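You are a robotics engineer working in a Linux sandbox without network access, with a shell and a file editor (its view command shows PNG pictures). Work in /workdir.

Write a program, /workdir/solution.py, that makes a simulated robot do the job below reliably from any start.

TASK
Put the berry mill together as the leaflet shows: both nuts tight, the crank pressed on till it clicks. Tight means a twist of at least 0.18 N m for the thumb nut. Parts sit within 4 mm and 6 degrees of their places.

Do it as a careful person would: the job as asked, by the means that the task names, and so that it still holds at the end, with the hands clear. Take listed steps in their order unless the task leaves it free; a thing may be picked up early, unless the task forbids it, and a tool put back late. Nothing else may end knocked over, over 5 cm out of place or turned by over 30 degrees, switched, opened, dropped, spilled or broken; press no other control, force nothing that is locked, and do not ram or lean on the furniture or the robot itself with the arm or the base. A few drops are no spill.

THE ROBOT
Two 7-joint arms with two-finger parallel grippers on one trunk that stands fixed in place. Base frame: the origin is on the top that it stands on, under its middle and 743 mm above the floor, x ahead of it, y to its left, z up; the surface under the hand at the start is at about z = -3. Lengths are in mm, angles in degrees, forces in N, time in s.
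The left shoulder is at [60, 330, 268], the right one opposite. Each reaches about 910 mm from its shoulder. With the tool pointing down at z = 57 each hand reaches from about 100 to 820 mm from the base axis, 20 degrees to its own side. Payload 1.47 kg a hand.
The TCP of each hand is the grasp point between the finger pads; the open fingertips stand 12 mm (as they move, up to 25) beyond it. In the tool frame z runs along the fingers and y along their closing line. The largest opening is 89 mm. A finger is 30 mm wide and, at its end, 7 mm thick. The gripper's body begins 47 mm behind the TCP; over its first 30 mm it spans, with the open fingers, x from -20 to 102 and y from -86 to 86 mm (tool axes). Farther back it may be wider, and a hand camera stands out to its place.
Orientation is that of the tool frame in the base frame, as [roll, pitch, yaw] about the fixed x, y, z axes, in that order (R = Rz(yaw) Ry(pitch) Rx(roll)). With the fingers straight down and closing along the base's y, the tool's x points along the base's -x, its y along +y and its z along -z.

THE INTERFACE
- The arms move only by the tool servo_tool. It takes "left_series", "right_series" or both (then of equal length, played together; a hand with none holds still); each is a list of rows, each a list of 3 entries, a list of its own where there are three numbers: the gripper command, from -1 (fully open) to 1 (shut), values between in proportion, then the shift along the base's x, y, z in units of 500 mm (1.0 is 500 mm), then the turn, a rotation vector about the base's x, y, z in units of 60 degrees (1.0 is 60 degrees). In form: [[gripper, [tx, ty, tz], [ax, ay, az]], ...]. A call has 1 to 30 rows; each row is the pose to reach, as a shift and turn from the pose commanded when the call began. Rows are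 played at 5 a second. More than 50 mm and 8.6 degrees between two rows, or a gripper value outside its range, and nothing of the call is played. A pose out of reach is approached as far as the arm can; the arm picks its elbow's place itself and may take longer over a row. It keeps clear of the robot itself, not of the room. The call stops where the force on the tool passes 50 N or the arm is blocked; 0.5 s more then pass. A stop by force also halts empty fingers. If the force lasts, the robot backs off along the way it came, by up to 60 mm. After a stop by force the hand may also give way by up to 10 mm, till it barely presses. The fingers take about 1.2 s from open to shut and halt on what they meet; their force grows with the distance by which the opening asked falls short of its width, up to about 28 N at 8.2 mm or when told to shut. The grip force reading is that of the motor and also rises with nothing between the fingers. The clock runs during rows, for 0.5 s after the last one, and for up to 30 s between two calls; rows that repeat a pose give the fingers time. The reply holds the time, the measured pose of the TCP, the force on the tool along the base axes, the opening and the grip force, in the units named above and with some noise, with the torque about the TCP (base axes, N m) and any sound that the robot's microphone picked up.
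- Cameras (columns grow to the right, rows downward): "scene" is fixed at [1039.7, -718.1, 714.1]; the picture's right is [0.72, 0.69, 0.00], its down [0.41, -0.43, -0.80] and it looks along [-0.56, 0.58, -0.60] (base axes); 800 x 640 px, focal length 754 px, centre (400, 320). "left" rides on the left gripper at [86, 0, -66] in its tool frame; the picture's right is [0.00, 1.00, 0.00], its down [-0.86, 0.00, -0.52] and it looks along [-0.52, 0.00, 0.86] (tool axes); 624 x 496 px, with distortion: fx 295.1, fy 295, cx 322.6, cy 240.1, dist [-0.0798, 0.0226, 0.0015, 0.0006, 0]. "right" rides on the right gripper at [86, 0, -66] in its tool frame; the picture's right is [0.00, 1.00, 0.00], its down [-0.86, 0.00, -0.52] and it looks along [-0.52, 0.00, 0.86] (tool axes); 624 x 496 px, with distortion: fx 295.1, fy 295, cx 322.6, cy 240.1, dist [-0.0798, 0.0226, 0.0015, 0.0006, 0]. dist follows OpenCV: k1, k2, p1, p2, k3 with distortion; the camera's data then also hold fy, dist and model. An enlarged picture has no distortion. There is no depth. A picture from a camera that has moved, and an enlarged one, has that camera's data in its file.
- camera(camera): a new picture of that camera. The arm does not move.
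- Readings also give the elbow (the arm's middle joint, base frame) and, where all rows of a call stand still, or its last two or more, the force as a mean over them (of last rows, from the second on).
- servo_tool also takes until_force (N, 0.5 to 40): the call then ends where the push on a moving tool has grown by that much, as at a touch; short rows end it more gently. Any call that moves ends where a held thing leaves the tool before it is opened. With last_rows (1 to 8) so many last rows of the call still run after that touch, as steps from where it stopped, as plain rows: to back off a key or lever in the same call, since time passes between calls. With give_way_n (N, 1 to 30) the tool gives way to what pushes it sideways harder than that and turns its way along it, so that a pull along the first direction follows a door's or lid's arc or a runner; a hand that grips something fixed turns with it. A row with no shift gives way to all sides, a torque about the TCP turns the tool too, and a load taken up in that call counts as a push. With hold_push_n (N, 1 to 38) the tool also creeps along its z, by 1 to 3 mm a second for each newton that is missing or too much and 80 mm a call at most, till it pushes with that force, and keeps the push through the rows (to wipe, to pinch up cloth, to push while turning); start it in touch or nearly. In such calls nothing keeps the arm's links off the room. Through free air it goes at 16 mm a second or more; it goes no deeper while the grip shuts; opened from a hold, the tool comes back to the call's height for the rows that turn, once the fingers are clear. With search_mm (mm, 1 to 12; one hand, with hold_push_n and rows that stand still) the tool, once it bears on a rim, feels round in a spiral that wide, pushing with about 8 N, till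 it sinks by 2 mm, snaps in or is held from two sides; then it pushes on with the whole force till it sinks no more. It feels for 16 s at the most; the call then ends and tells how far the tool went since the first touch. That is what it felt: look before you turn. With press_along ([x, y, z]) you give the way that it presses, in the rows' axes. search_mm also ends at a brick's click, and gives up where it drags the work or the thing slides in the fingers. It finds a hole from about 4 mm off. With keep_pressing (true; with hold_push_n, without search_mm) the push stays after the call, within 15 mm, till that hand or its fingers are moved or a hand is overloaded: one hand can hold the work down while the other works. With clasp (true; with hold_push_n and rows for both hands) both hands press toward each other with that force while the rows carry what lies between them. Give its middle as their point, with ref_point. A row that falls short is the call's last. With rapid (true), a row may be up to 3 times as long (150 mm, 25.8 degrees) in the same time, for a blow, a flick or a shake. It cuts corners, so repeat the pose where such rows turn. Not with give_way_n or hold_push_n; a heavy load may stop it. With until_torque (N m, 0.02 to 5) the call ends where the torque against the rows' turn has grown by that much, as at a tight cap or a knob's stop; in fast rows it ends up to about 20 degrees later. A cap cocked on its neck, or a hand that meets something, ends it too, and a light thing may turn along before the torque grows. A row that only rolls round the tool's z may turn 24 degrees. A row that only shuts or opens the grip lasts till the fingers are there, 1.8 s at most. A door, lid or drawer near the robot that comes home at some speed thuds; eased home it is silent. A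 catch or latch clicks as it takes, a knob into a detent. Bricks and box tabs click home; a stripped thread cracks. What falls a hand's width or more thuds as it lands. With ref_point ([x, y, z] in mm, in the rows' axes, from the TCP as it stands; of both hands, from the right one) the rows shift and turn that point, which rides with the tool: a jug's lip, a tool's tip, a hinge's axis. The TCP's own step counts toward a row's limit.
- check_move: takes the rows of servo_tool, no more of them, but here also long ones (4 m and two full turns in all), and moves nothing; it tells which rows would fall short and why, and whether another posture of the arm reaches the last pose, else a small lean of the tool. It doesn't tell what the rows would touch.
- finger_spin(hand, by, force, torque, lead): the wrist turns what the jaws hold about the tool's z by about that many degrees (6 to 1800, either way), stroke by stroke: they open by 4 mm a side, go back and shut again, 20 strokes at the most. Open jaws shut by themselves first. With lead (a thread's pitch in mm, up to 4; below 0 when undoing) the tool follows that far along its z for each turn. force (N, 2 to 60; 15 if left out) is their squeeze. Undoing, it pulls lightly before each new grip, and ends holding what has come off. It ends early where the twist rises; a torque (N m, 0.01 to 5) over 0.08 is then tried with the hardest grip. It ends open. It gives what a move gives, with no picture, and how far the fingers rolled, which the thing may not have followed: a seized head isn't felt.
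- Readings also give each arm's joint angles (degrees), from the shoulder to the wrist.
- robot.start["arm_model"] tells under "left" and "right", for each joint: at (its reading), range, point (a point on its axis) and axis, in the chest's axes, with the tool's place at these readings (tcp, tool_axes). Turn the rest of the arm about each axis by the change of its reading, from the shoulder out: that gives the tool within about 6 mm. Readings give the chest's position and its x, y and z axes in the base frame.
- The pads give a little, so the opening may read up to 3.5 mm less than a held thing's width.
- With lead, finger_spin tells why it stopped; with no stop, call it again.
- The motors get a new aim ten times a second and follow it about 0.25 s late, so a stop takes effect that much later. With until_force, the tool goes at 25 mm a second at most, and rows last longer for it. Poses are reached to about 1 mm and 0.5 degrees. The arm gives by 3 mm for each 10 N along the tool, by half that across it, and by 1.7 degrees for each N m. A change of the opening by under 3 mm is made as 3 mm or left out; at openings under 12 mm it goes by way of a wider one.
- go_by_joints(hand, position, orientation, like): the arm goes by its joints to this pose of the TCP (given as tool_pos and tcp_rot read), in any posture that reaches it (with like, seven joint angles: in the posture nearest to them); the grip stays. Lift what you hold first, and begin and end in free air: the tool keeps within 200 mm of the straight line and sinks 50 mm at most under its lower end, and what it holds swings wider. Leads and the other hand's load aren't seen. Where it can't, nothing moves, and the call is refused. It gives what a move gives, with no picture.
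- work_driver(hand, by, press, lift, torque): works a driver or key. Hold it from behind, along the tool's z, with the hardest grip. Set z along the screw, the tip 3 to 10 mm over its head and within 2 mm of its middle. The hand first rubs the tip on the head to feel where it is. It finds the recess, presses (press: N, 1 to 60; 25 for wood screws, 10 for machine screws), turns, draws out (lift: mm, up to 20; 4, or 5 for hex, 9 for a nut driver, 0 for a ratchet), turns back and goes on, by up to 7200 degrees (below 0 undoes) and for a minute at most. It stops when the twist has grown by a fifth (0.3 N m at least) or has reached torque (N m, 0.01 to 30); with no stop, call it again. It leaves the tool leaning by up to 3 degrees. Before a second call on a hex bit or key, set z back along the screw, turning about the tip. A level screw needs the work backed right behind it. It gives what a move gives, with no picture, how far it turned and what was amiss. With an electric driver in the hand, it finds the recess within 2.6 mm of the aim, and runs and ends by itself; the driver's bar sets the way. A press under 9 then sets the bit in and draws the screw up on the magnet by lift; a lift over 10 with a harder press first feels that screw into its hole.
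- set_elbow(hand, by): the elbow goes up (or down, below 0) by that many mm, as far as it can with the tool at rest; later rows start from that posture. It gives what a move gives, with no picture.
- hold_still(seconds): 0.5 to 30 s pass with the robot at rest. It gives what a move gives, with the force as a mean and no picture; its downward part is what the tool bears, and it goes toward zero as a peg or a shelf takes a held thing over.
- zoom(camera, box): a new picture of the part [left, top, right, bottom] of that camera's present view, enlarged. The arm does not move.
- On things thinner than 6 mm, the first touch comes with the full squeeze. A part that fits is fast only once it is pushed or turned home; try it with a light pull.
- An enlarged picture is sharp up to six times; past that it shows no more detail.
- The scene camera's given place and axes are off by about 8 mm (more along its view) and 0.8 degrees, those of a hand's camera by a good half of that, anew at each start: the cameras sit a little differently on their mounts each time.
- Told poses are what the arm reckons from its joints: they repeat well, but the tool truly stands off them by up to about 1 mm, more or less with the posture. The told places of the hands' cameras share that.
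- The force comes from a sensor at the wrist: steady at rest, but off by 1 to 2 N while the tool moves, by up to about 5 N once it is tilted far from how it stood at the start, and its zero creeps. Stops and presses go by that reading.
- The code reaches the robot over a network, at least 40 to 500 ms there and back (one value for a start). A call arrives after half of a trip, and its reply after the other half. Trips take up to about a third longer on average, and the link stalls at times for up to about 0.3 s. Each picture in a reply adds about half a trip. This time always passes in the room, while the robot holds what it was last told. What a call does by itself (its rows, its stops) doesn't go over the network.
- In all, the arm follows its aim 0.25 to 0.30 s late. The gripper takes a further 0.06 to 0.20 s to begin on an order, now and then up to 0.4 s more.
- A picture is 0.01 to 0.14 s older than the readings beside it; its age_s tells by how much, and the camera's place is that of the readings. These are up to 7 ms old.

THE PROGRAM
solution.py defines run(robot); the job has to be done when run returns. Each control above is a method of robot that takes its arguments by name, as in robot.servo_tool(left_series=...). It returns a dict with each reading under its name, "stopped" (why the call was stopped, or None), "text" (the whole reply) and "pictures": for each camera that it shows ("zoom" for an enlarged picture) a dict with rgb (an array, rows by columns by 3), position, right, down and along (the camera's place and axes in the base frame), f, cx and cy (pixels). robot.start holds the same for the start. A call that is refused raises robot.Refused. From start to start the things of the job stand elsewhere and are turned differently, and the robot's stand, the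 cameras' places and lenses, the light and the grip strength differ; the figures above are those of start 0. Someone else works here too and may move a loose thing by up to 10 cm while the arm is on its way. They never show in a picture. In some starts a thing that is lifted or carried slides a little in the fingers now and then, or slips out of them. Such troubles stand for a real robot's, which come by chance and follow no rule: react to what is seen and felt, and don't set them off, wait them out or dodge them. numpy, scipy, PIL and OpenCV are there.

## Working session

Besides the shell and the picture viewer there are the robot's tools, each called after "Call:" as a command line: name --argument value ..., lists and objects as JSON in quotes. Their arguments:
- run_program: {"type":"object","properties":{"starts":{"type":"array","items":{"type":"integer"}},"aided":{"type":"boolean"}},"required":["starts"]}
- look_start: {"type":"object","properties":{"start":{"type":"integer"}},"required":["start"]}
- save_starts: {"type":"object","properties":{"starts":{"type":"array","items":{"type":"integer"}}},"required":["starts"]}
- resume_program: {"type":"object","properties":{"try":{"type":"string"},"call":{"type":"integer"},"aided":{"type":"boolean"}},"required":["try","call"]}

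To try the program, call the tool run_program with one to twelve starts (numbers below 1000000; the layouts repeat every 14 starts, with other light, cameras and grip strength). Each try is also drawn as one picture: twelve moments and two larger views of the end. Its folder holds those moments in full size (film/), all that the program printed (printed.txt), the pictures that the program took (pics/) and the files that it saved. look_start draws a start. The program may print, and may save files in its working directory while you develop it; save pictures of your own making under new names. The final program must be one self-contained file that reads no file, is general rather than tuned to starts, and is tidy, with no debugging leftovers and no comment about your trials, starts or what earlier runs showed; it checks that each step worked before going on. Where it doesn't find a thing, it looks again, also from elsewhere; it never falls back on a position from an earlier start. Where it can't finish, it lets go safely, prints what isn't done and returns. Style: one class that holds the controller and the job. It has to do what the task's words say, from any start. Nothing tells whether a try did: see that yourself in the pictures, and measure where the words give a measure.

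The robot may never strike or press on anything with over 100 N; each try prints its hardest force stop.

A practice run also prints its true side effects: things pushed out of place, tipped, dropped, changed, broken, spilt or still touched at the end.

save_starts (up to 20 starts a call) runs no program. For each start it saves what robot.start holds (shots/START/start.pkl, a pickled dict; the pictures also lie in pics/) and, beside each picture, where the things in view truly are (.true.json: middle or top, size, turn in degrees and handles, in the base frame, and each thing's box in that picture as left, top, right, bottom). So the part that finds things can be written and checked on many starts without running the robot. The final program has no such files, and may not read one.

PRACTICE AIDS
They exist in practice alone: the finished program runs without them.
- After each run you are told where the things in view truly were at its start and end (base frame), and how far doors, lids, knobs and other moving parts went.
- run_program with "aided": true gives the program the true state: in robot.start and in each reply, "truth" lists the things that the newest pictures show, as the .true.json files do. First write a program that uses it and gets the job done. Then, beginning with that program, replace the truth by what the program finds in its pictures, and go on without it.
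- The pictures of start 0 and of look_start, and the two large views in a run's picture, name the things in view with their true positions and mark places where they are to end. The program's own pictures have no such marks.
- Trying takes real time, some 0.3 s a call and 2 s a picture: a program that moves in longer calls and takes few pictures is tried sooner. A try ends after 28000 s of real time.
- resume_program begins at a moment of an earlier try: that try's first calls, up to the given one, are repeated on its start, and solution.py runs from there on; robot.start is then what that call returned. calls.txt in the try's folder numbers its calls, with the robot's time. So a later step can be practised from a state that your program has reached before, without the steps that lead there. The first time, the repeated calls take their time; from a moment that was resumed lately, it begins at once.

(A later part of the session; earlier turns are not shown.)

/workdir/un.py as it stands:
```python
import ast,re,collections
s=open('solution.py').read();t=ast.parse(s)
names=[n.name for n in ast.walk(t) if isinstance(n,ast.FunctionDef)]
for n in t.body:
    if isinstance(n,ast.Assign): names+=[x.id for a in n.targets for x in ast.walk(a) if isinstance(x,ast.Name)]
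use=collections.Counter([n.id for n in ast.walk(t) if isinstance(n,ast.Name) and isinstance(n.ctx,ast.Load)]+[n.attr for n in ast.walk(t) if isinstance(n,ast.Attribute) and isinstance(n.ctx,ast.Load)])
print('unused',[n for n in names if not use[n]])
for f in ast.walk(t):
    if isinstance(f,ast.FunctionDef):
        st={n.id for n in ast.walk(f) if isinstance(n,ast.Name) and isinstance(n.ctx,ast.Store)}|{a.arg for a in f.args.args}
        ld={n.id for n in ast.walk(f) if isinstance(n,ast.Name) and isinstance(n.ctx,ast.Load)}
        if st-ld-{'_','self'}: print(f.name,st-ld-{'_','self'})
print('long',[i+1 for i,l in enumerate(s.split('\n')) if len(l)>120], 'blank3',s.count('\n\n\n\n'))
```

```bash
cd /workdir && ls && wc -l src/*.py && cat fin.sh mk.sh && python un.py
```

```text
carve.py
ck.py
col.pkl
col.py
d1.py
d2.py
d3.py
d4.py
dall.sh
dev_fit.py
drop.py
dry.py
ed.py
endchk.py
fin.sh
final_v1.py
final_v2.py
holds.pkl
holds0.pkl
holds1.pkl
k0.py
kin0.py
lg.sh
mk.sh
mkroom.py
mont.py
o1.txt
o2.txt
o3.txt
o4.txt
off.py
ov.py
pics
pr.py
res.sh
rooms.pkl
runs
sh.sh
shots
show.py
solution.py
src
src_ctx10
src_ctx6
src_ctx7
src_ctx8
src_ctx9
src_old
st.py
start0
stud.py
t1.py
t10.py
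t11.py
t12.py
t13.py
t14.py
t15.py
t16.py
t17.py
t18.py
t2.py
t20.py
t21.py
t22.py
t23.py
t24.py
t3.py
t30.py
t31.py
t32.py
t33.py
t34.py
t35.py
t4.py
t40.py
t41.out
t41.py
t42.py
t43.py
t44.py
t45.py
t45_0.pkl
t45_1.pkl
t46.py
t47.py
t48.py
t5.py
t6.py
t60.py
t61.py
t62.py
t63.py
t64.py
t7.py
t70.py
t71.py
t72.py
t73.py
t74.py
t75.py
t8.py
t80.py
t81.py
t82.py
t83.py
t84.py
t85.py
t86.py
t86_0.pkl
t86_1.pkl
t87.py
t88.py
t89.py
t9.py
t90.py
top.py
un.py
v
vl.py
    24 src/_x.py
    86 src/a_head.py
   119 src/b_solid.py
   170 src/c_parts.py
   233 src/d_arm.py
    35 src/e1.py
   420 src/e_see.py
   422 src/f_look.py
   301 src/g_motion.py
   300 src/h_handle.py
   307 src/i_job.py
     1 src/x0.py
    43 src/x1.py
    15 src/x10.py
     3 src/x11.py
     8 src/x12.py
    17 src/x2.py
    32 src/x3.py
    21 src/x4.py
    23 src/x5.py
    28 src/x6.py
    14 src/x7.py
    22 src/x8.py
     5 src/x9.py
    13 src/x_chaos.py
    62 src/x_dev.py
    11 src/x_end.py
    19 src/x_exp.py
     5 src/x_few.py
   125 src/x_log.py
     6 src/x_sur.py
    43 src/xb.py
    47 src/xk.py
     4 src/z_run.py
  2984 total
#!/bin/bash
cd /workdir/src; cat a_head.py b_solid.py c_parts.py d_arm.py e_see.py g_motion.py f_look.py h_handle.py i_job.py z_run.py > ../solution.py
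#!/bin/bash
# mk.sh EXPERIMENT : builds a dev solution.py
cd /workdir/src; cat a_head.py b_solid.py c_parts.py d_arm.py $(ls e_see.py 2>/dev/null) g_motion.py f_look.py h_handle.py $(ls i_job.py 2>/dev/null) x_dev.py "$@" > ../solution.py
unused ['run', 'truth', 'tour', 'alltruth', 'persistent_id', 'persistent_load']
true_place {'z0'}
call {'t'}
persistent_id {'s'}
persistent_load {'s'}
long [2218, 2361, 2363, 2380, 2381, 2383, 2387, 2392, 2393, 2395, 2400, 2406, 2428, 2435, 2438, 2441, 2448, 2453, 2461, 2467, 2471, 2474, 2478, 2495, 2496, 2501, 2503, 2504, 2510, 2512, 2514, 2515, 2528] blank3 0
```

```bash
cd /workdir && cat src/c_parts.py
```

```text
# ------------------------------------------------------------------ parts
# Sizes are those of a mill with a 200 mm base; the common scale is measured at run time.
# The frame's x runs along the shafts toward the crank, and the pan enters from its -y.

USUAL_SCALE = 0.96
POST_HEIGHT = 121.4
FRAME_MARKS = [box((-40, 40), (62, 68.5), (12.5, 27.8), BROWN), box((-80, -76), (13.7, 33.8), (85.5, 121), RED)]


def frame_solids():
    solids = []
    for side in (-1, 1):
        wall = (48 * side, 76 * side)
        solids += [box(wall, (-58, 58), (12.5, 93.6), RED), rod(2, (62 * side, 0), 3, POST_HEIGHT, 141.5, STEEL, 12)]
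        solids += [box(wall, span, (93.6, POST_HEIGHT), RED) for span in ((-58, -27.5), (-13.9, 13.9), (27.5, 58))]
        solids += [box((76 * side, 80 * side), (-13.7 * side, 33.8 * side), (85.5, 121), RED),
                   box((-48, 48), (43 * side, 58 * side), (82.4, 99), RED),
                   box((-48, 48), (55 * side, 58 * side), (99, 109.2), RED)]
    return solids + [box((-100, 100), (-75, 75), (0, 12.5), BROWN)] + FRAME_MARKS


def rounded(half_x, half_y, radius):
    angle = np.radians([90 * quarter + step for quarter in range(4) for step in (0, 45, 90)])
    signs = np.repeat([(1, 1), (-1, 1), (-1, -1), (1, -1)], 3, axis=0)
    return signs * (half_x - radius, half_y - radius) + radius * np.c_[np.cos(angle), np.sin(angle)]


def pan_solids():
    outer, inner = rounded(45, 65, 7), rounded(42.5, 62.5, 4.5)
    walls = [prism([outer[i], outer[i - 1], inner[i - 1], inner[i]], 2, 0, 35, WHITE, True)
             for i in range(len(outer))]
    return walls + [prism(inner, 2, 0, 2.5, WHITE, True), box((-6.5, 6.5), (-91, -65), (16, 33), BLUE)]


def roller_solids(shaft_end, centre=(0, 0)):
    return [rod(0, centre, 18.2, -45.1, 45.1, WOOD), rod(0, centre, 5.5, -74, shaft_end, STEEL, 12)]


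def cap_solids():
    legs = [box((-12.4, 12.4), (16.1 * side, 25.9 * side), (0, 14.8), BRASS) for side in (-1, 1)]
    return legs + [box((-13.85, 13.85), (-35.65, 35.65), (14.8, 26.5), BRASS),
                   rod(2, (0, 0), 3.6, 14.78, 26.52, BLACK, 12)]


def nut_solids():
    return [rod(2, (0, 0), 12.25, 3, 15, BLACK), rod(2, (0, 0), 9, 0, 3, BLACK),
            rod(2, (0, 0), 4.1, -0.02, 15.02, HOLE, 12)]


def hopper_solids():
    solids = []
    for s in (-1, 1):
        solids += [prism([(-51.3, 24.9), (51.3, 24.9), (86, 89.5), (-86, 89.5)], 0, 38 * s, 46 * s, WOOD),
                   prism([(44.4 * s, 24.9), (51.3 * s, 24.9), (86 * s, 89.5), (77.6 * s, 89.5)], 0, -38, 38, WOOD),
                   box((-46, 46), (44.4 * s, 52.8 * s), (0, 24.9), WOOD)]
    return solids


def crank_solids():
    return [rod(0, (0, 0), 10.8, 0.3, 27, RED), box((17.3, 27), (-5.4, 5.4), (-70.3, -9), RED),
            rod(0, (0, -63.4), 10.8, 27.3, 85.3, WOOD)]


def cradle_solids():
    return [box((-50, 50), (-65, 65), (0, 7.8), BROWN)]


def leaflet_solids():
    return [prism([(-96, 0), (-92, 0), (49, 265), (45, 265)], 0, -210, 210, WHITE),
            box((-210, 210), (-92, 96), (0, 2), WHITE)]


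def grips(centres, closing, approach, width, depths, tilts, cost=0.0, low=False):
    """Ways to hold a part: the fingertips pass each centre by a depth, tilted about the closing line.
    A low part is held by the pads' lower corners, which keeps tilted fingers off the table."""
    closing, approach = unit(np.array(closing, float)), unit(np.array(approach, float))
    found = []
    for centre, depth, tilt, side in itertools.product(centres, depths, tilts, (1, -1)):
        along = turn(closing, tilt)[:3, :3] @ approach
        tips = np.array(centre) + depth * along - 12 * low * (approach - (approach @ along) * along)
        found.append(Record(rotation=np.c_[np.cross(side * closing, along), side * closing, along], width=width,
                            tips=tips, cost=cost + (depths[0] - depth) / 8))
    return found


def kind(name, solids, grips=(), pinches=(), faces=((-Z, 0),), twins=(0,), seats=(), way=(), feel=4.0,
         short=3.0, search=0.0, after=(), play=(3.3, 3.3, 0.7, 0.3, 0.3, 4.5), blur=3.0, marks=()):
    """A kind of thing.

    grips, pinches: ways to hold it for fitting, and further ways that serve to move it or turn it over.
    faces: the sides that it can lie on, each with the number of flips that it needs before fitting.
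    twins: turns about its z that leave it the same.
    seats, way: its places in the frame, and the offsets by which it comes there.
    feel, short: how far past the way's end the hand feels for the seat, and how far short of it that may be met.
    search: the push with which the hand gropes for the seat.
    after: moves in the tool's frame that the hand must be able to make there.
    play, blur: how far it may be, and how far it may merely look, off its seat, along and about the seat's axes.
    marks: the solids that tell it from itself turned about.
    """
    return Record(name=name, solids=solids, grips=list(grips), pinches=list(grips) + list(pinches), faces=faces,
                  twins=twins, seats=list(seats), way=list(way), feel=feel, short=short, search=search,
                  after=list(after), play=np.array(play), blur=blur, marks=marks)


def roller(name, shaft_end, slot, drop, **more):
    return kind(name, roller_solids(shaft_end), grips([(0, 0, 0)], Y, -Z, 38, (7,), FAN[:5]),
                grips([(0, 0, 0)], Y, -Z, 38, (5,), FAN[5:])
                + grips([(x, 0, 0) for x in (-20, 0, 20)], Y, -Z, 38, (2,), FAN[:5], 1.5)
                + grips([(x, 0, 0) for x in (-36, 36)], Y, -Z, 38, (4,), FAN[:5], 2.5)
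                + grips([(x, 0, 0) for x in (-66, 66)], Y, -Z, 11, (7,), FAN[:3], 3),
                seats=[shift(0, slot, 99.6)], way=[(0, 0, 85), (0, 0, 45), (0, 0, drop)], feel=0.0,
                blur=(8, 4, 8, 180, 4, 4), **more)


FAN = (0, 15, -15, 30, -30, 45, -45)
FAR = (30, -30, 45, -45, 60, -60, 70, -70)
ROUND = range(-180, 180, 15)
LEAN = np.array([0, -34.7, -64.6])
SLOPE = unit(np.array([0, 89.5, -33.2]))
STROKE = 170.0
FRAME = kind("frame", frame_solids(), grips([(x, 0, POST_HEIGHT) for x in (-64, 64)], X, -Z, 32, (32,), FAN[:5]),
             marks=FRAME_MARKS)
PAN = kind("pan", pan_solids(), grips([(0, -83, 24)], X, -Z, 13, (8, 4), (0, 10, 20, 30, 40, 50, -15, -30)),
           grips([(0, -83, 24)], X, -Z, 13, (6,), ROUND, 0.5) + grips([(0, -83, 24.5)], Z, Y, 17, (6,), ROUND, 0.5)
           + grips([(0, -80, 24)], X, Z, 13, (4,), FAR, 0.5, True)
           + grips([(x, y, 27) for x in (-43.7, 43.7) for y in (0, -35, 35)], X, -Z, 2.5, (10,), FAN, 2)
           + grips([(0, 63.7, 27)], Y, -Z, 2.5, (10,), FAN, 2),
           faces=((-Z, 0), (Y, 1), (Z, 2), (X, 2), (-X, 2)), seats=[shift(0, -4.5, 12.5)],
           way=[(0, -130, 80), (0, -130, 22), (0, -65, 22), (0, -30, 5), (0, 0, 5)], marks=pan_solids()[-1:])
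SHORT_ROLLER = roller("short roller", 74, 21, 15, twins=(0, 180))
LONG_ROLLER = roller("long roller", 104, -21, 21, marks=[rod(0, (0, 0), 5.5, 80, 104, STEEL, 12)])
CAP = kind("cap", cap_solids(),
           grips([(0, 0, 21)], X, -Z, 28, (4, 0), FAN) + grips([(0, 0, 21)], Y, -Z, 72, (4, 0), FAN[:5], 1),
           grips([(0, 0, 19)], X, -Z, 28, (3,), ROUND, 0.5) + grips([(0, 0, 20)], Y, -Z, 72, (4, 0), ROUND, 1)
           + grips([(0, 0, 20)], Y, Z, 72, (1,), FAR, 1, True),
           faces=((-Z, 0), (X, 1), (-X, 1), (Z, 2)), twins=(0, 180),
           seats=[shift(x, 0, 106.6) for x in (-62, 62)], way=[(0, 0, 85), (0, 0, 40), (0, 0, 0)], search=8)
NUT = kind("nut", nut_solids(), grips([(0, 0, 9)], X, -Z, 25.4, (5.5,), (0,)),
           [grip for side in (Z, -Z) for grip in grips([(0, 0, 9)], X, side, 25.4, (1,), FAR, low=True)]
           + grips([(0, 0, 9)], X, -Z, 25.4, (3,), ROUND, 0.5),
           faces=((-Z, 0), (Y, 1), (Z, 2)), twins=range(0, 360, 30),
           seats=[shift(x, 0, 133.1) for x in (-62, 62)], way=[(0, 0, 70), (0, 0, 30), (0, 0, 9)], search=6,
           after=[turn(Z, share * STROKE) for share in (0.3, 0.65, 1, 0.5, 0)], play=(3.3, 3.3, 9, 0.3, 0.3, 30))
HOPPER = kind("hopper", hopper_solids(),
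              grips([(42, 0, 78)], X, -Z, 8, (14,), FAN)
              + grips([(42, y, 78) for y in (-40, 40)], X, -Z, 8, (14,), FAN, 1.5)
              + grips([(0, 76, 78.5)], np.cross(X, LEAN), LEAN, 7, (14,), FAN, 1.5),
              grips([(42, 0, 36)], X, Z, 8, (14,), ROUND, 0.5) + grips([(0, 48.6, 10)], Y, Z, 8.4, (8,), ROUND, 1.5)
              + grips([(0, 79, 84)], np.cross(X, LEAN), LEAN, 7, (8,), FAR, 1.5),
              faces=((-Z, 0), (X, 1), (SLOPE, 1), (Z, 2)), twins=(0, 180),
              seats=[shift(0, 0, 100.3)], way=[(0, 0, 90), (0, 0, 50), (0, 0, 0)], search=5)
CRANK = kind("crank", crank_solids(),
             [grip for side in (Y, -Y) for grip in grips([(48, 0, -63.4)], Z, side, 22, (7, 4), FAN, low=True)],
             [grip for side in (Y, -Y) for grip in grips([(22.1, 0, -36)], X, side, 9.7, (4,), (0, *FAR), 0.5, True)
              + grips([(51.3, 0, -63.4)], X, side, 68.7, (4,), (0, *FAR), 1, True)],
             faces=((Y, 0), (-Y, 0)), seats=[shift(82, -21, 99.6) @ turn(X, angle) for angle in range(-90, 91, 15)],
             way=[(60, 0, 60), (45, 0, 0), (28, 0, 0), (0, 0, 0)], short=6.5, search=5,
             play=(13, 0.7, 0.7, 20, 9, 5))
FULL_CRADLE = kind("rollers", roller_solids(104, (-34.3, 26.8)) + roller_solids(74, (38, 26.8)) + cradle_solids(),
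                   marks=[rod(0, (-34.3, 26.8), 5.5, 80, 104, STEEL, 12)])
CRADLE = kind("cradle", cradle_solids(), twins=(0, 180))
IN_CRADLE = [(CRADLE, np.eye(4)), (LONG_ROLLER, shift(0, -34.3, 26.8)), (SHORT_ROLLER, shift(0, 38, 26.8))]
LEAFLET = kind("leaflet", leaflet_solids())
STEPS = [(PAN, PAN.seats), (SHORT_ROLLER, SHORT_ROLLER.seats), (LONG_ROLLER, LONG_ROLLER.seats),
         (CAP, CAP.seats[:1]), (CAP, CAP.seats[1:]), (NUT, NUT.seats[:1]), (NUT, NUT.seats[1:]),
         (HOPPER, HOPPER.seats), (CRANK, CRANK.seats)]
WORK_SPACE = [box((-135, 190), (-100, 100), (0, 100), ROBOT), box((-65, 65), (-280, 0), (0, 100), ROBOT)]
PRINTED = {44: (-107, 85), 120: (-154, -51, 51, 154), 196: (-154, -51, 51, 154)}  # its pictures, by height
```

```bash
cd /workdir && cat src/e_see.py
```

```text
# ------------------------------------------------------------------ seeing

# The stuffs' colours against the table's, as log(R/G), log(B/G), log(brightness): middles, then spreads.
COLOURS = np.array([
    (0.00, 0.00, -0.05, 0.03, 0.035, 0.45), (0.82, -0.03, -0.80, 0.19, 0.25, 0.55),
    (0.35, -0.22, -0.02, 0.07, 0.13, 0.42), (0.32, -0.60, -0.15, 0.09, 0.26, 0.50),
    (0.09, 0.18, -0.82, 0.05, 0.08, 0.40), (0.125, 0.10, 0.35, 0.04, 0.08, 0.35),
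    (-0.07, 0.49, -0.25, 0.09, 0.12, 0.45), (0.10, 0.13, 0.20, 0.05, 0.07, 0.60),
    (0.29, -0.04, -0.36, 0.055, 0.09, 0.30), (0.09, 0.18, -0.85, 0.05, 0.08, 0.45)], np.float32)
SHADE, BOUNCE = (0, 0, -0.8), (0, -0.25, -1.2)  # what shade does to a colour, and light that comes off the table
WIDE_REACHES = (16, 12, 8, 6, 4, 3, 2)
GRIPPER_EDGE = 0.75  # the slope below a hand camera's axis from which on it sees only the gripper's body
FINE = 2000  # pictures are kept as whole numbers, in so many steps to the unit


def make_view(camera, picture, mount, balls):
    """An undistorted picture with its camera's pose, and the depth at which the robot's balls cover it."""
    told = pose(picture["position"], np.array([picture["right"], picture["down"], picture["along"]]).T)
    rgb = picture["rgb"].astype(np.float32)
    level = np.log(cv2.GaussianBlur(rgb, (0, 0), 1.0) + 6)
    tint = np.dstack([level[..., 0] - level[..., 1], level[..., 2] - level[..., 1], level.mean(2)])
    view = Record(camera=camera, told=told, place=told @ mount, f=picture["f"], table=None,
                  centre=np.array([picture["cx"], picture["cy"]]) - 0.5, size=np.array(rgb.shape[1::-1]),
                  tint=np.int16(FINE * tint), smooth=np.int16(FINE * cv2.GaussianBlur(np.sqrt(rgb), (0, 0), 0.8)),
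                  robot=np.full(rgb.shape[:2], 30000, np.int16))
    centres = apply(inverse(view.place), balls[:, :3])
    for i in np.argsort(-centres[:, 2]):
        radius = balls[i, 3] + 0.015 * np.linalg.norm(centres[i])
        rim = centres[i] + circle(radius, sides=10) @ across(centres[i])[:2]
        if rim[:, 2].min() > 3:
            outline = np.clip(project(view, rim), -2e4, 2e4).astype(np.int32)
            cv2.fillConvexPoly(view.robot, outline, float(centres[i, 2] - balls[i, 3] / 2))
    if camera in HANDS:
        view.robot[max(int(view.centre[1] + GRIPPER_EDGE * view.f), 0):] = 0
    return view


def across(direction):
    """Three unit rows: two across the direction and one along it."""
    along = unit(np.asarray(direction, float))
    first = unit(np.cross(along, X if abs(along[0]) < 0.8 else Y))
    return np.array([first, np.cross(along, first), along])


def project(view, local):
    return local[..., :2] / np.maximum(local[..., 2:], 1e-3) * view.f + view.centre


def rays_to(view, spots):
    return np.c_[(spots - view.centre) / view.f, np.ones(len(spots))]


def pick(image, spots):
    """The image's values at the spots, (..., 2)."""
    flat = spots.reshape(-1, 2).astype(np.float32)
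    rows = np.resize(flat, (len(flat) // 1000 + 1, 1000, 2))
    values = cv2.remap(image, rows, None, cv2.INTER_LINEAR, borderMode=cv2.BORDER_REPLICATE) / np.float32(FINE)
    return values.reshape(-1, *image.shape[2:])[:len(flat)].reshape(*spots.shape[:-1], *image.shape[2:])


def in_sight(view, local, border=2):
    """Which points, in the camera's frame, lie in the picture and are not behind the robot."""
    spots = project(view, local)
    within = ((spots > border) & (spots < view.size - 1 - border)).all(-1) & (local[..., 2] > 20)
    columns, rows = np.clip(np.round(spots), 0, view.size - 1).astype(int).T
    return within & (view.robot[rows, columns] > local[..., 2])


def table_tint(view, table):
    """The greenest of the common colours where the view meets the table top, or None."""
    local = apply(inverse(view.place), plan_grid((400, 0, table), 75, 8.0))
    tint = pick(view.tint, project(view, local))[in_sight(view, local)]
    if len(tint) < 300:
        return None
    counts, reds, blues = np.histogram2d(tint[:, 0], tint[:, 1], 80, ((-0.5, 0.3), (-0.7, 0.1)))
    counts = ndimage.gaussian_filter(counts, 1.5)
    peaks = np.argwhere((counts == ndimage.maximum_filter(counts, 7)) & (counts > 0.2 * counts.max()))
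    red, blue = min(peaks, key=lambda peak: 2 * peak[0] + peak[1])
    return np.median(tint[np.hypot(tint[:, 0] - reds[red], tint[:, 1] - blues[blue]) < 0.05], axis=0)


def likeness(view, spots, light=0.0):
    """For each spot and stuff, how well the colour suits it: 1 for the stuff that it suits best.
    Wood may be as yellow as brass, and brass may glint white."""
    tint = pick(view.tint, spots) - (view.table + light).astype(np.float32)
    misfit = (((tint[..., None, :] - COLOURS[:, :3]) / COLOURS[:, 3:]) ** 2).sum(-1)
    suits = np.exp((misfit.min(-1, keepdims=True) - misfit) / 5).astype(np.float32)
    suits[..., WOOD] = np.maximum(suits[..., WOOD], 0.85 * suits[..., BRASS] * (tint[..., 0] > 0.2))
    suits[..., BRASS] = np.maximum(suits[..., BRASS], 0.75 * suits[..., WHITE] * (tint[..., 2] > 0.35))
    return suits


def plan_grid(middle, half, step):
    """A level square of (2 half + 1)^2 points, x in the outer order."""
    line = np.arange(-half, half + 1) * step
    return np.stack(np.meshgrid(line, line, [0.0], indexing="ij"), -1).reshape(-1, 3) + middle


def plan_view(view, grid, bodies):
    """The picture laid onto a grid: likenesses (n, n, stuffs) and where neither robot nor bodies show."""
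    side, local = int(np.sqrt(len(grid))), apply(inverse(view.place), grid)
    seen, origin = in_sight(view, local), view.place[:3, 3]
    colours = np.zeros((len(grid), len(COLOURS)), np.float32)
    colours[seen] = likeness(view, project(view, local[seen]))
    covered = np.zeros(len(grid), bool)
    covered[seen] = cast(bodies, origin, grid[seen] - origin)[3] >= 0
    seen = seen.reshape(side, side) & ~ndimage.binary_dilation(covered.reshape(side, side))
    return colours.reshape(side, side, -1) * seen[..., None], seen.astype(np.float32)


def table_outline(views, table):
    """The convex outline of the table top, as far as the views show it."""
    grid = plan_grid((350, 0, table), 110, 10.0)
    green = np.max([ndimage.binary_opening(plan_view(view, grid, ())[0][..., TABLE] > 0.9) for view in views], 0)
    patches = ndimage.label(ndimage.binary_opening(green, iterations=2))[0].ravel()
    sizes = np.bincount(patches, patches > 0)
    return cv2.convexHull(grid[sizes[patches] > 0.2 * sizes.max(), :2].astype(np.float32))


def inside(outline, spot):
    """How far the spot lies inside the outline; below 0 outside."""
    return cv2.pointPolygonTest(outline, (float(spot[0]), float(spot[1])), True)


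def likely_spots(views, shape, bodies, middle, reach):
    """Places where the views show a patch of the shape's main stuff amid the table, the best first."""
    step = max(shape.radius / 8, reach / 150)
    grid = plan_grid(middle, int(reach / step), step)
    total, weight, size = 0.0, 0.5, shape.radius / step
    for view in views:
        colours, seen = plan_view(view, grid, bodies)
        near, wide = (ndimage.gaussian_filter(seen, share * size) for share in (0.35, 1.1))
        patch = ndimage.gaussian_filter(colours[..., shape.stuff[0]], 0.35 * size)
        table = ndimage.gaussian_filter(colours[..., TABLE], 1.1 * size) / np.maximum(wide, 0.1)
        total, weight = total + patch * np.minimum(table * 2, 1), weight + near
    score = total / weight
    peaks = np.flatnonzero((score == ndimage.maximum_filter(score, int(size) + 2)) & (score > 0.06))
    return grid[peaks[np.argsort(-score.ravel()[peaks])]]


def match(views, shape, places, slack, bodies):
    """Slides the shape, in each of the places, up to `slack` over the table; the best score and place."""
    step, half = shape.radius / 13, 22
    middle, spare = np.mean([apply(place, shape.middle) for place in places], axis=0), int(slack / step) + 1
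    inner, side = plan_grid(middle, half, step), 2 * half + 1
    laid = [(view, *plan_view(view, plan_grid(middle, half + spare, step), bodies)) for view in views]
    worth = [seen[half:-half, half:-half].mean() * unit(view.place[:3, 3] - middle)[2] for view, _, seen in laid]
    laid = [laid[i] for i in np.argsort(worth)[::-1][:3]]
    main, best = shape.stuff[0], (0.0, places[0])
    for place in places:
        suits, asked = 0.0, 0.0
        for view, colours, seen in laid:
            origin = view.place[:3, 3]
            _, _, stuff, owner = (array.reshape(side, side, -1)[..., 0]
                                  for array in cast([(shape, place)], origin, inner - origin))
            body = owner >= 0
            ring = ndimage.binary_dilation(body, iterations=2) & ~body
            foreign = np.maximum(colours[..., main], 0.6 * (seen - colours[..., TABLE]))
            asked = asked + slide(foreign, ring) + 0.15 * body.sum() / len(laid)
            for each in np.unique(stuff[body]):
                patch = (stuff == each) * (body.sum() / (stuff == each).sum()) ** 0.25
                suits, asked = suits + slide(colours[..., each], patch), asked + slide(seen, patch)
        score = suits / (asked + 1e-6) * 1.15
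        if score.max() > best[0]:
            offset = (np.array(np.unravel_index(score.argmax(), score.shape)) - spare) * step
            best = float(score.max()), moved(place, (*offset, 0))
    return best


def slide(image, template):
    return cv2.matchTemplate(np.ascontiguousarray(image), template.astype(np.float32), cv2.TM_CCORR)


def resting(shape, down, yaw, spot, table):
    """The shape lying on the table with its side `down` below and its middle over the spot."""
    rotation = Rotation.align_vectors([-Z], [down])[0].as_matrix()
    place = turn(Z, yaw) @ pose(rotation=rotation)
    middle = apply(place, shape.middle)
    return moved(place, (spot[0] - middle[0], spot[1] - middle[1], table - bottom(shape, place)))


def search(views, kind, shape, down, level, spot, bodies):
    """The best score and place for such a thing near the spot, lying on its side `down` at the level."""
    period = 360 / len(kind.twins) if abs(down[2]) == 1 else 360
    places = [resting(shape, down, yaw, spot, level) for yaw in np.arange(0, period, 20)]
    score, place = match(views, shape, places, shape.radius * 0.7, bodies)
    if score < 0.25:
        return score, place
    return match(views, shape, [spun(shape, place, yaw) for yaw in range(-12, 13, 4)], shape.radius * 0.2, bodies)


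def spun(shape, place, yaw):
    """The place turned about the upright through the shape's middle."""
    pivot = pose(apply(place, shape.middle))
    return pivot @ turn(Z, yaw) @ inverse(pivot) @ place


def find_leaflet(views, table, bodies):
    """The leaflet, from the notch that it cuts into the table and from its printed pictures: score and place."""
    step, half, spare = 10.0, 115, 30
    low = [plan_view(view, plan_grid((350, 0, table), half, step), bodies) for view in views]
    green = np.max([colours[..., TABLE] for colours, _ in low], axis=0)
    ground = 2 * green - np.max([seen for _, seen in low], axis=0)
    prints = {}
    for height, view in itertools.product(PRINTED, views):
        local = apply(inverse(view.place), plan_grid((350, 0, table + height), half, step))
        red = pick(view.tint, project(view, local))[:, 0] - view.table[0]
        red = (red * in_sight(view, local)).reshape(green.shape)
        ink, paper = ndimage.uniform_filter(1.0 * (red > 0.21), 3), 1.0 * (abs(red - 0.13) < 0.07)
        prints.setdefault(height, []).append((ink, ndimage.uniform_filter(paper, 2)))
    cells, best = plan_grid((0, 0, 0), spare, step), (-np.inf, None)
    for yaw in range(0, 360, 3):
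        x, y, _ = apply(turn(Z, -yaw), cells).T.reshape(3, 2 * spare + 1, -1)

        def mean(inner, outer, near, far):
            area = (abs(x) >= inner) & (abs(x) < outer) & (y > near) & (y < far)
            return slide(ground, area / area.sum())

        def at(image, *offset):
            return np.roll(image, -np.round(apply(turn(Z, yaw), (*offset, 0))[:2] / step).astype(int), (0, 1))

        score = mean(0, 220, -136, -100) - mean(0, 200, -92, 0) + mean(222, 270, -110, -50) / 2
        for height, columns in PRINTED.items():
            marks = np.max([ink * at(paper, 52, 0) * at(paper, -52, 0) for ink, paper in prints[height]], axis=0)
            marks, back = ndimage.maximum_filter(marks, 2), 141 * height / 265 - 96
            score += 0.6 * sum(at(marks, along, back) for along in columns)[spare:-spare, spare:-spare]
        if score.max() > best[0]:
            offset = (np.array(np.unravel_index(score.argmax(), score.shape)) - (half - spare)) * step
            best = float(score.max()), shift(350 + offset[0], offset[1], table) @ turn(Z, yaw)
    return best


def find_table_end(views, leaflet, bodies):
    """The pose of the table's edge behind the leaflet: x runs along it and y away from the table."""
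    grid = plan_grid((0, -150, 0), 170, 5.0)
    laid = [plan_view(view, apply(leaflet, grid), bodies) for view in views]
    green = ndimage.binary_opening(np.max([colours[..., TABLE] > 0.9 for colours, _ in laid], axis=0), iterations=2)
    beyond = np.max([seen for _, seen in laid], axis=0).astype(bool) & ~green
    border = grid[(green & ndimage.binary_dilation(ndimage.binary_opening(beyond, iterations=2))).ravel()]

    def sharpness(yaw):
        counts = [np.histogram(line, 400, (-1200, 1200))[0] * 1.0 for line in apply(turn(Z, -yaw), border).T[:2]]
        return (ndimage.gaussian_filter1d(counts, 1.0) ** 2).sum() * (1 - (yaw / 25) ** 2)

    square = turn(Z, max(np.arange(-12, 12.1, 0.5), key=sharpness))
    depth = apply(inverse(square), grid)[:, 1].reshape(green.shape)
    end = max(range(90, 131, 5), key=lambda end: (green.astype(float) - beyond)[(depth > 60) & (depth < end)].sum())
    return leaflet @ square @ shift(y=end)


def edge_points(view, shape, local, others, spacing=6.0):
    """Points of the shape (at `local` in the camera's frame) on edges that should show, and their pixel normals."""
    front = (shape.normals @ inverse(local)[:3, 3] > shape.levels)[shape.faces]
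    ends = shape.corners[shape.edges[(front[:, 0] != front[:, 1]) | (front[:, 0] & ~shape.smooth)]]
    spans = np.diff(project(view, apply(local, ends)), axis=1)[:, 0]
    counts = np.minimum(np.linalg.norm(spans, axis=1) / spacing + 0.7, 60).astype(int)
    share = np.concatenate([(np.arange(count) + 0.5) / max(count, 1) for count in counts])[:, None]
    ends, normals = np.repeat(ends, counts, 0), np.repeat(unit(spans)[:, ::-1] * (1, -1), counts, 0)
    points = ends[:, 0] * (1 - share) + ends[:, 1] * share
    shown = in_sight(view, apply(local, points), 6)
    points, normals = points[shown], normals[shown]
    spots = project(view, apply(local, points))
    bodies = [(shape, local)] + [(other_shape, inverse(view.place) @ place) for other_shape, place in others]
    rays = rays_to(view, np.vstack([spots, spots + 1.5 * normals, spots - 1.5 * normals]))
    depth, facing, stuff, _ = (np.split(array, 3) for array in cast(bodies, np.zeros(3), rays))
    step = (stuff[1] != stuff[2]) | ((facing[1] * facing[2]).sum(1) < 0.9) | (abs(depth[1] - depth[2]) > 6)
    shown = step & (depth[0] > apply(local, points)[:, 2] - 0.8)
    return points[shown], normals[shown]


def edge_offsets(view, spots, normals, reach):
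    """How far along each normal the most telling edge of the picture lies; nan where there is none."""
    steps = np.arange(-reach - 1, reach + 1.01, 0.5)
    lines = spots[:, None] + normals[:, None] * steps[:, None]
    profile = sum(pick(view.smooth, lines + normals[:, None, ::-1] * (side, -side)) for side in (-2, 0, 2)) / 3
    change = profile[:, 2:] - profile[:, :-2]
    slope = np.linalg.norm(change - 0.6 * change.mean(2, keepdims=True), axis=2)
    before, here, after, steps = slope[:, :-2], slope[:, 1:-1], slope[:, 2:], steps[2:-2]
    worth = np.where((here > before) & (here >= after), np.sqrt(here) * np.exp(-(steps / reach) ** 2), 0)
    best = np.arange(len(spots)), worth.argmax(1)
    bend = np.minimum(before[best] - 2 * here[best] + after[best], -1e-6)
    return np.where(worth[best] > 0.225, steps[best[1]] + 0.25 * (before[best] - after[best]) / bend, np.nan)


def fit_edges(views, shape, model, spreads, others=(), reaches=(9, 6, 4, 3, 2)):
    """Adjusts numbers, each expected within its spread, till the shape at model(numbers, view), a pose in the
    camera's frame, lies on the pictures' edges. Returns them and the share of its edges that were found."""
    spreads, numbers, support = np.asarray(spreads, float), np.zeros(len(spreads)), 0.0
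    for reach in reaches:
        pairs, asked = [], 0
        for view in views:
            local = model(numbers * spreads, view)
            points, normals = edge_points(view, shape, local, others)
            spots = project(view, apply(local, points))
            offsets = edge_offsets(view, spots, normals, reach) if len(points) else np.zeros(0)
            found, asked = np.isfinite(offsets), asked + len(points)
            pairs.append((view, points[found], normals[found], ((spots * normals).sum(1) + offsets)[found]))

        def misses(trial):
            return np.concatenate([(project(view, apply(model(trial * spreads, view), points)) * normals).sum(1) - at
                                   for view, points, normals, at in pairs])

        miss = misses(numbers)
        if len(miss) < 8:
            return numbers * spreads, 0.0
        rates = np.column_stack([(misses(numbers + 0.01 * axis) - miss) / 0.01 for axis in np.eye(len(numbers))])
        step = np.zeros(len(numbers))
        for _ in range(6):
            weights = min(1, 60 * len(views) / len(miss)) / (1 + ((miss + rates @ step) / (reach / 3)) ** 2)
            weighted = rates.T * weights
            step = -np.linalg.solve(weighted @ rates + np.eye(len(step)), weighted @ miss + numbers)
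        numbers, support = numbers + step, np.sum(abs(miss + rates @ step) < 1.5) / asked
    return numbers * spreads, support


def refine(views, shape, place, spreads, others=(), reaches=(9, 6, 4, 3, 2), pivot=None):
    """The place put right by the edges, free within the spreads along and about the pivot's axes; also the support."""
    pivot = pose(apply(place, shape.middle)) if pivot is None else pivot

    def placed(numbers):
        return pivot @ nudge(numbers) @ inverse(pivot) @ place

    numbers, support = fit_edges(views, shape, lambda numbers, view: inverse(view.place) @ placed(numbers),
                                 spreads, others, reaches)
    return placed(numbers), support


def agreement(view, shape, place, others=()):
    """How well the view's colours suit the shape at the place, and the share of the shape that it shows.
    A black top may gleam like steel."""
    origin = view.place[:3, 3]
    middle = apply(place, shape.middle)
    rays = plan_grid((0, 0, 0), 20, shape.radius / 18) @ across(middle - origin) + middle - origin
    depth, normals, stuff, owner = cast([(shape, place)], origin, rays)
    rays, depth, normals, stuff = (array[owner == 0] for array in (rays, depth, normals, stuff))
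    local = (rays * depth[:, None]) @ view.place[:3, :3]
    shown = in_sight(view, local) & (cast(others, origin, rays)[0] > depth)
    if not shown.any():
        return 0.0, 0.0
    spots, upward = project(view, local[shown]), normals[shown, 2]
    suits = likeness(view, spots)
    suits[:, BLACK] = np.maximum(suits[:, BLACK], 0.7 * suits[:, STEEL] * (upward > 0.9))
    suits = np.max([suits, 0.8 * likeness(view, spots, SHADE),
                    0.8 * likeness(view, spots, BOUNCE) * (upward[:, None] < 0.1)], axis=0)
    return suits[np.arange(len(spots)), stuff[shown]].mean(), shown.mean()


def nearest_views(views, spot, bodies):
    """The two views that show the spot largest, those of the hands before the fixed camera's."""
    clear = [view for view in views if in_sight(view, apply(inverse(view.place), [spot]), 8)[0]
             and cast(bodies, view.place[:3, 3], (spot - view.place[:3, 3])[None])[0][0] > 1]
    return sorted(clear, key=lambda view: (view.camera not in HANDS, np.linalg.norm(spot - view.place[:3, 3])))[:2]


def suitability(views, shape, place, others):
    """How well the colours suit the shape at the place, over all that the views show of it."""
    suits, shown = np.array([agreement(view, shape, place, others) for view in views]).T
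    return (suits @ shown) / (shown.sum() + 0.01)


def settle(views, shape, place, others, spread=6.0, level=True):
    """Fits a thing to the views that show it best: how well it suits, and its place.
    A level thing keeps its height and its tilt."""
    middle = apply(place, shape.middle)
    worth = np.array([agreement(view, shape, place, others)[1] * view.f / np.linalg.norm(middle - view.place[:3, 3])
                      * (1.0 if view.camera in HANDS else 0.2) for view in views])
    views = [views[i] for i in np.argsort(-worth)[:4] if worth[i] > 0.3 * worth.max()]
    if not views:
        return Record(rating=0.0, place=place)
    reaches = [reach for reach in WIDE_REACHES if reach <= max(worth.max() * spread * 1.5, 4)] + [2]
    spreads = (spread, spread, 0.3, 0.2, 0.2, spread) if level else np.full(6, spread)
    place, support = refine(views, shape, place, spreads, others, reaches)
    return Record(rating=support * suitability(views, shape, place, others), place=place)


def by_evidence(views, shape, fits):
    """Fits of a thing on its different faces, the likeliest first: more edges at stake weigh more."""
    for fit in fits:
        edges = sum(len(edge_points(view, shape, inverse(view.place) @ fit.place, ())[0]) for view in views)
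        fit.evidence = fit.rating * edges ** 0.35
    return sorted(fits, key=lambda fit: -fit.evidence)


def best_of(fits, margin=0.0):
    """The best of the fits; the first, unless another beats it by the margin."""
    fits = list(fits)
    return max(fits, key=lambda fit: fit.rating + margin * (fit is fits[0]), default=Record(rating=0.0, place=None))


def track(views, shape, place, others, spread):
    """Fits a thing near the place where it was; where that suits poorly, also from places round about."""
    fit = settle(views, shape, place, others, spread)
    offsets = circle(5, sides=6) if fit.rating < 0.6 else ()
    return best_of([fit] + [settle(views, shape, moved(place, (x, y, 0)), others, spread) for x, y in offsets], 0.1)


def perch(views, shape, place, others):
    """Fits a thing that the first view shows at the place, but that may lie higher and askew on something."""
    ray = views[0].place[:3, 3] - apply(place, shape.middle)
    fits = [settle(views, shape, moved(place, lift * ray / ray[2]), others, 10, level=False)
            for lift in (3, 10, 18, 30)]
    again = settle(views, shape, best_of(fits).place, others, 10, level=False)
    return best_of([settle(views, shape, place, others), again] + fits, 0.12)


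def fit_leaflet(views, guess, table, others):
    """The leaflet's place and scale, by its edges, and their support."""
    foot = moved(guess, (0, 0, table - guess[2, 3])) @ shift(y=-96)

    def placed(numbers):
        return foot @ shift(*numbers[:2]) @ turn(Z, numbers[2]) @ shift(y=96 * (1 + numbers[3]))

    def model(numbers, view):
        local = inverse(view.place) @ placed(numbers)
        return pose(local[:3, 3] / (1 + numbers[3]), local[:3, :3])

    numbers, support = fit_edges(views, build(LEAFLET.solids[:1]), model, (10, 10, 3, 0.04), others, (12, 9, 6, 4, 3))
    return Record(place=placed(numbers), scale=1 + numbers[3], support=support)
```

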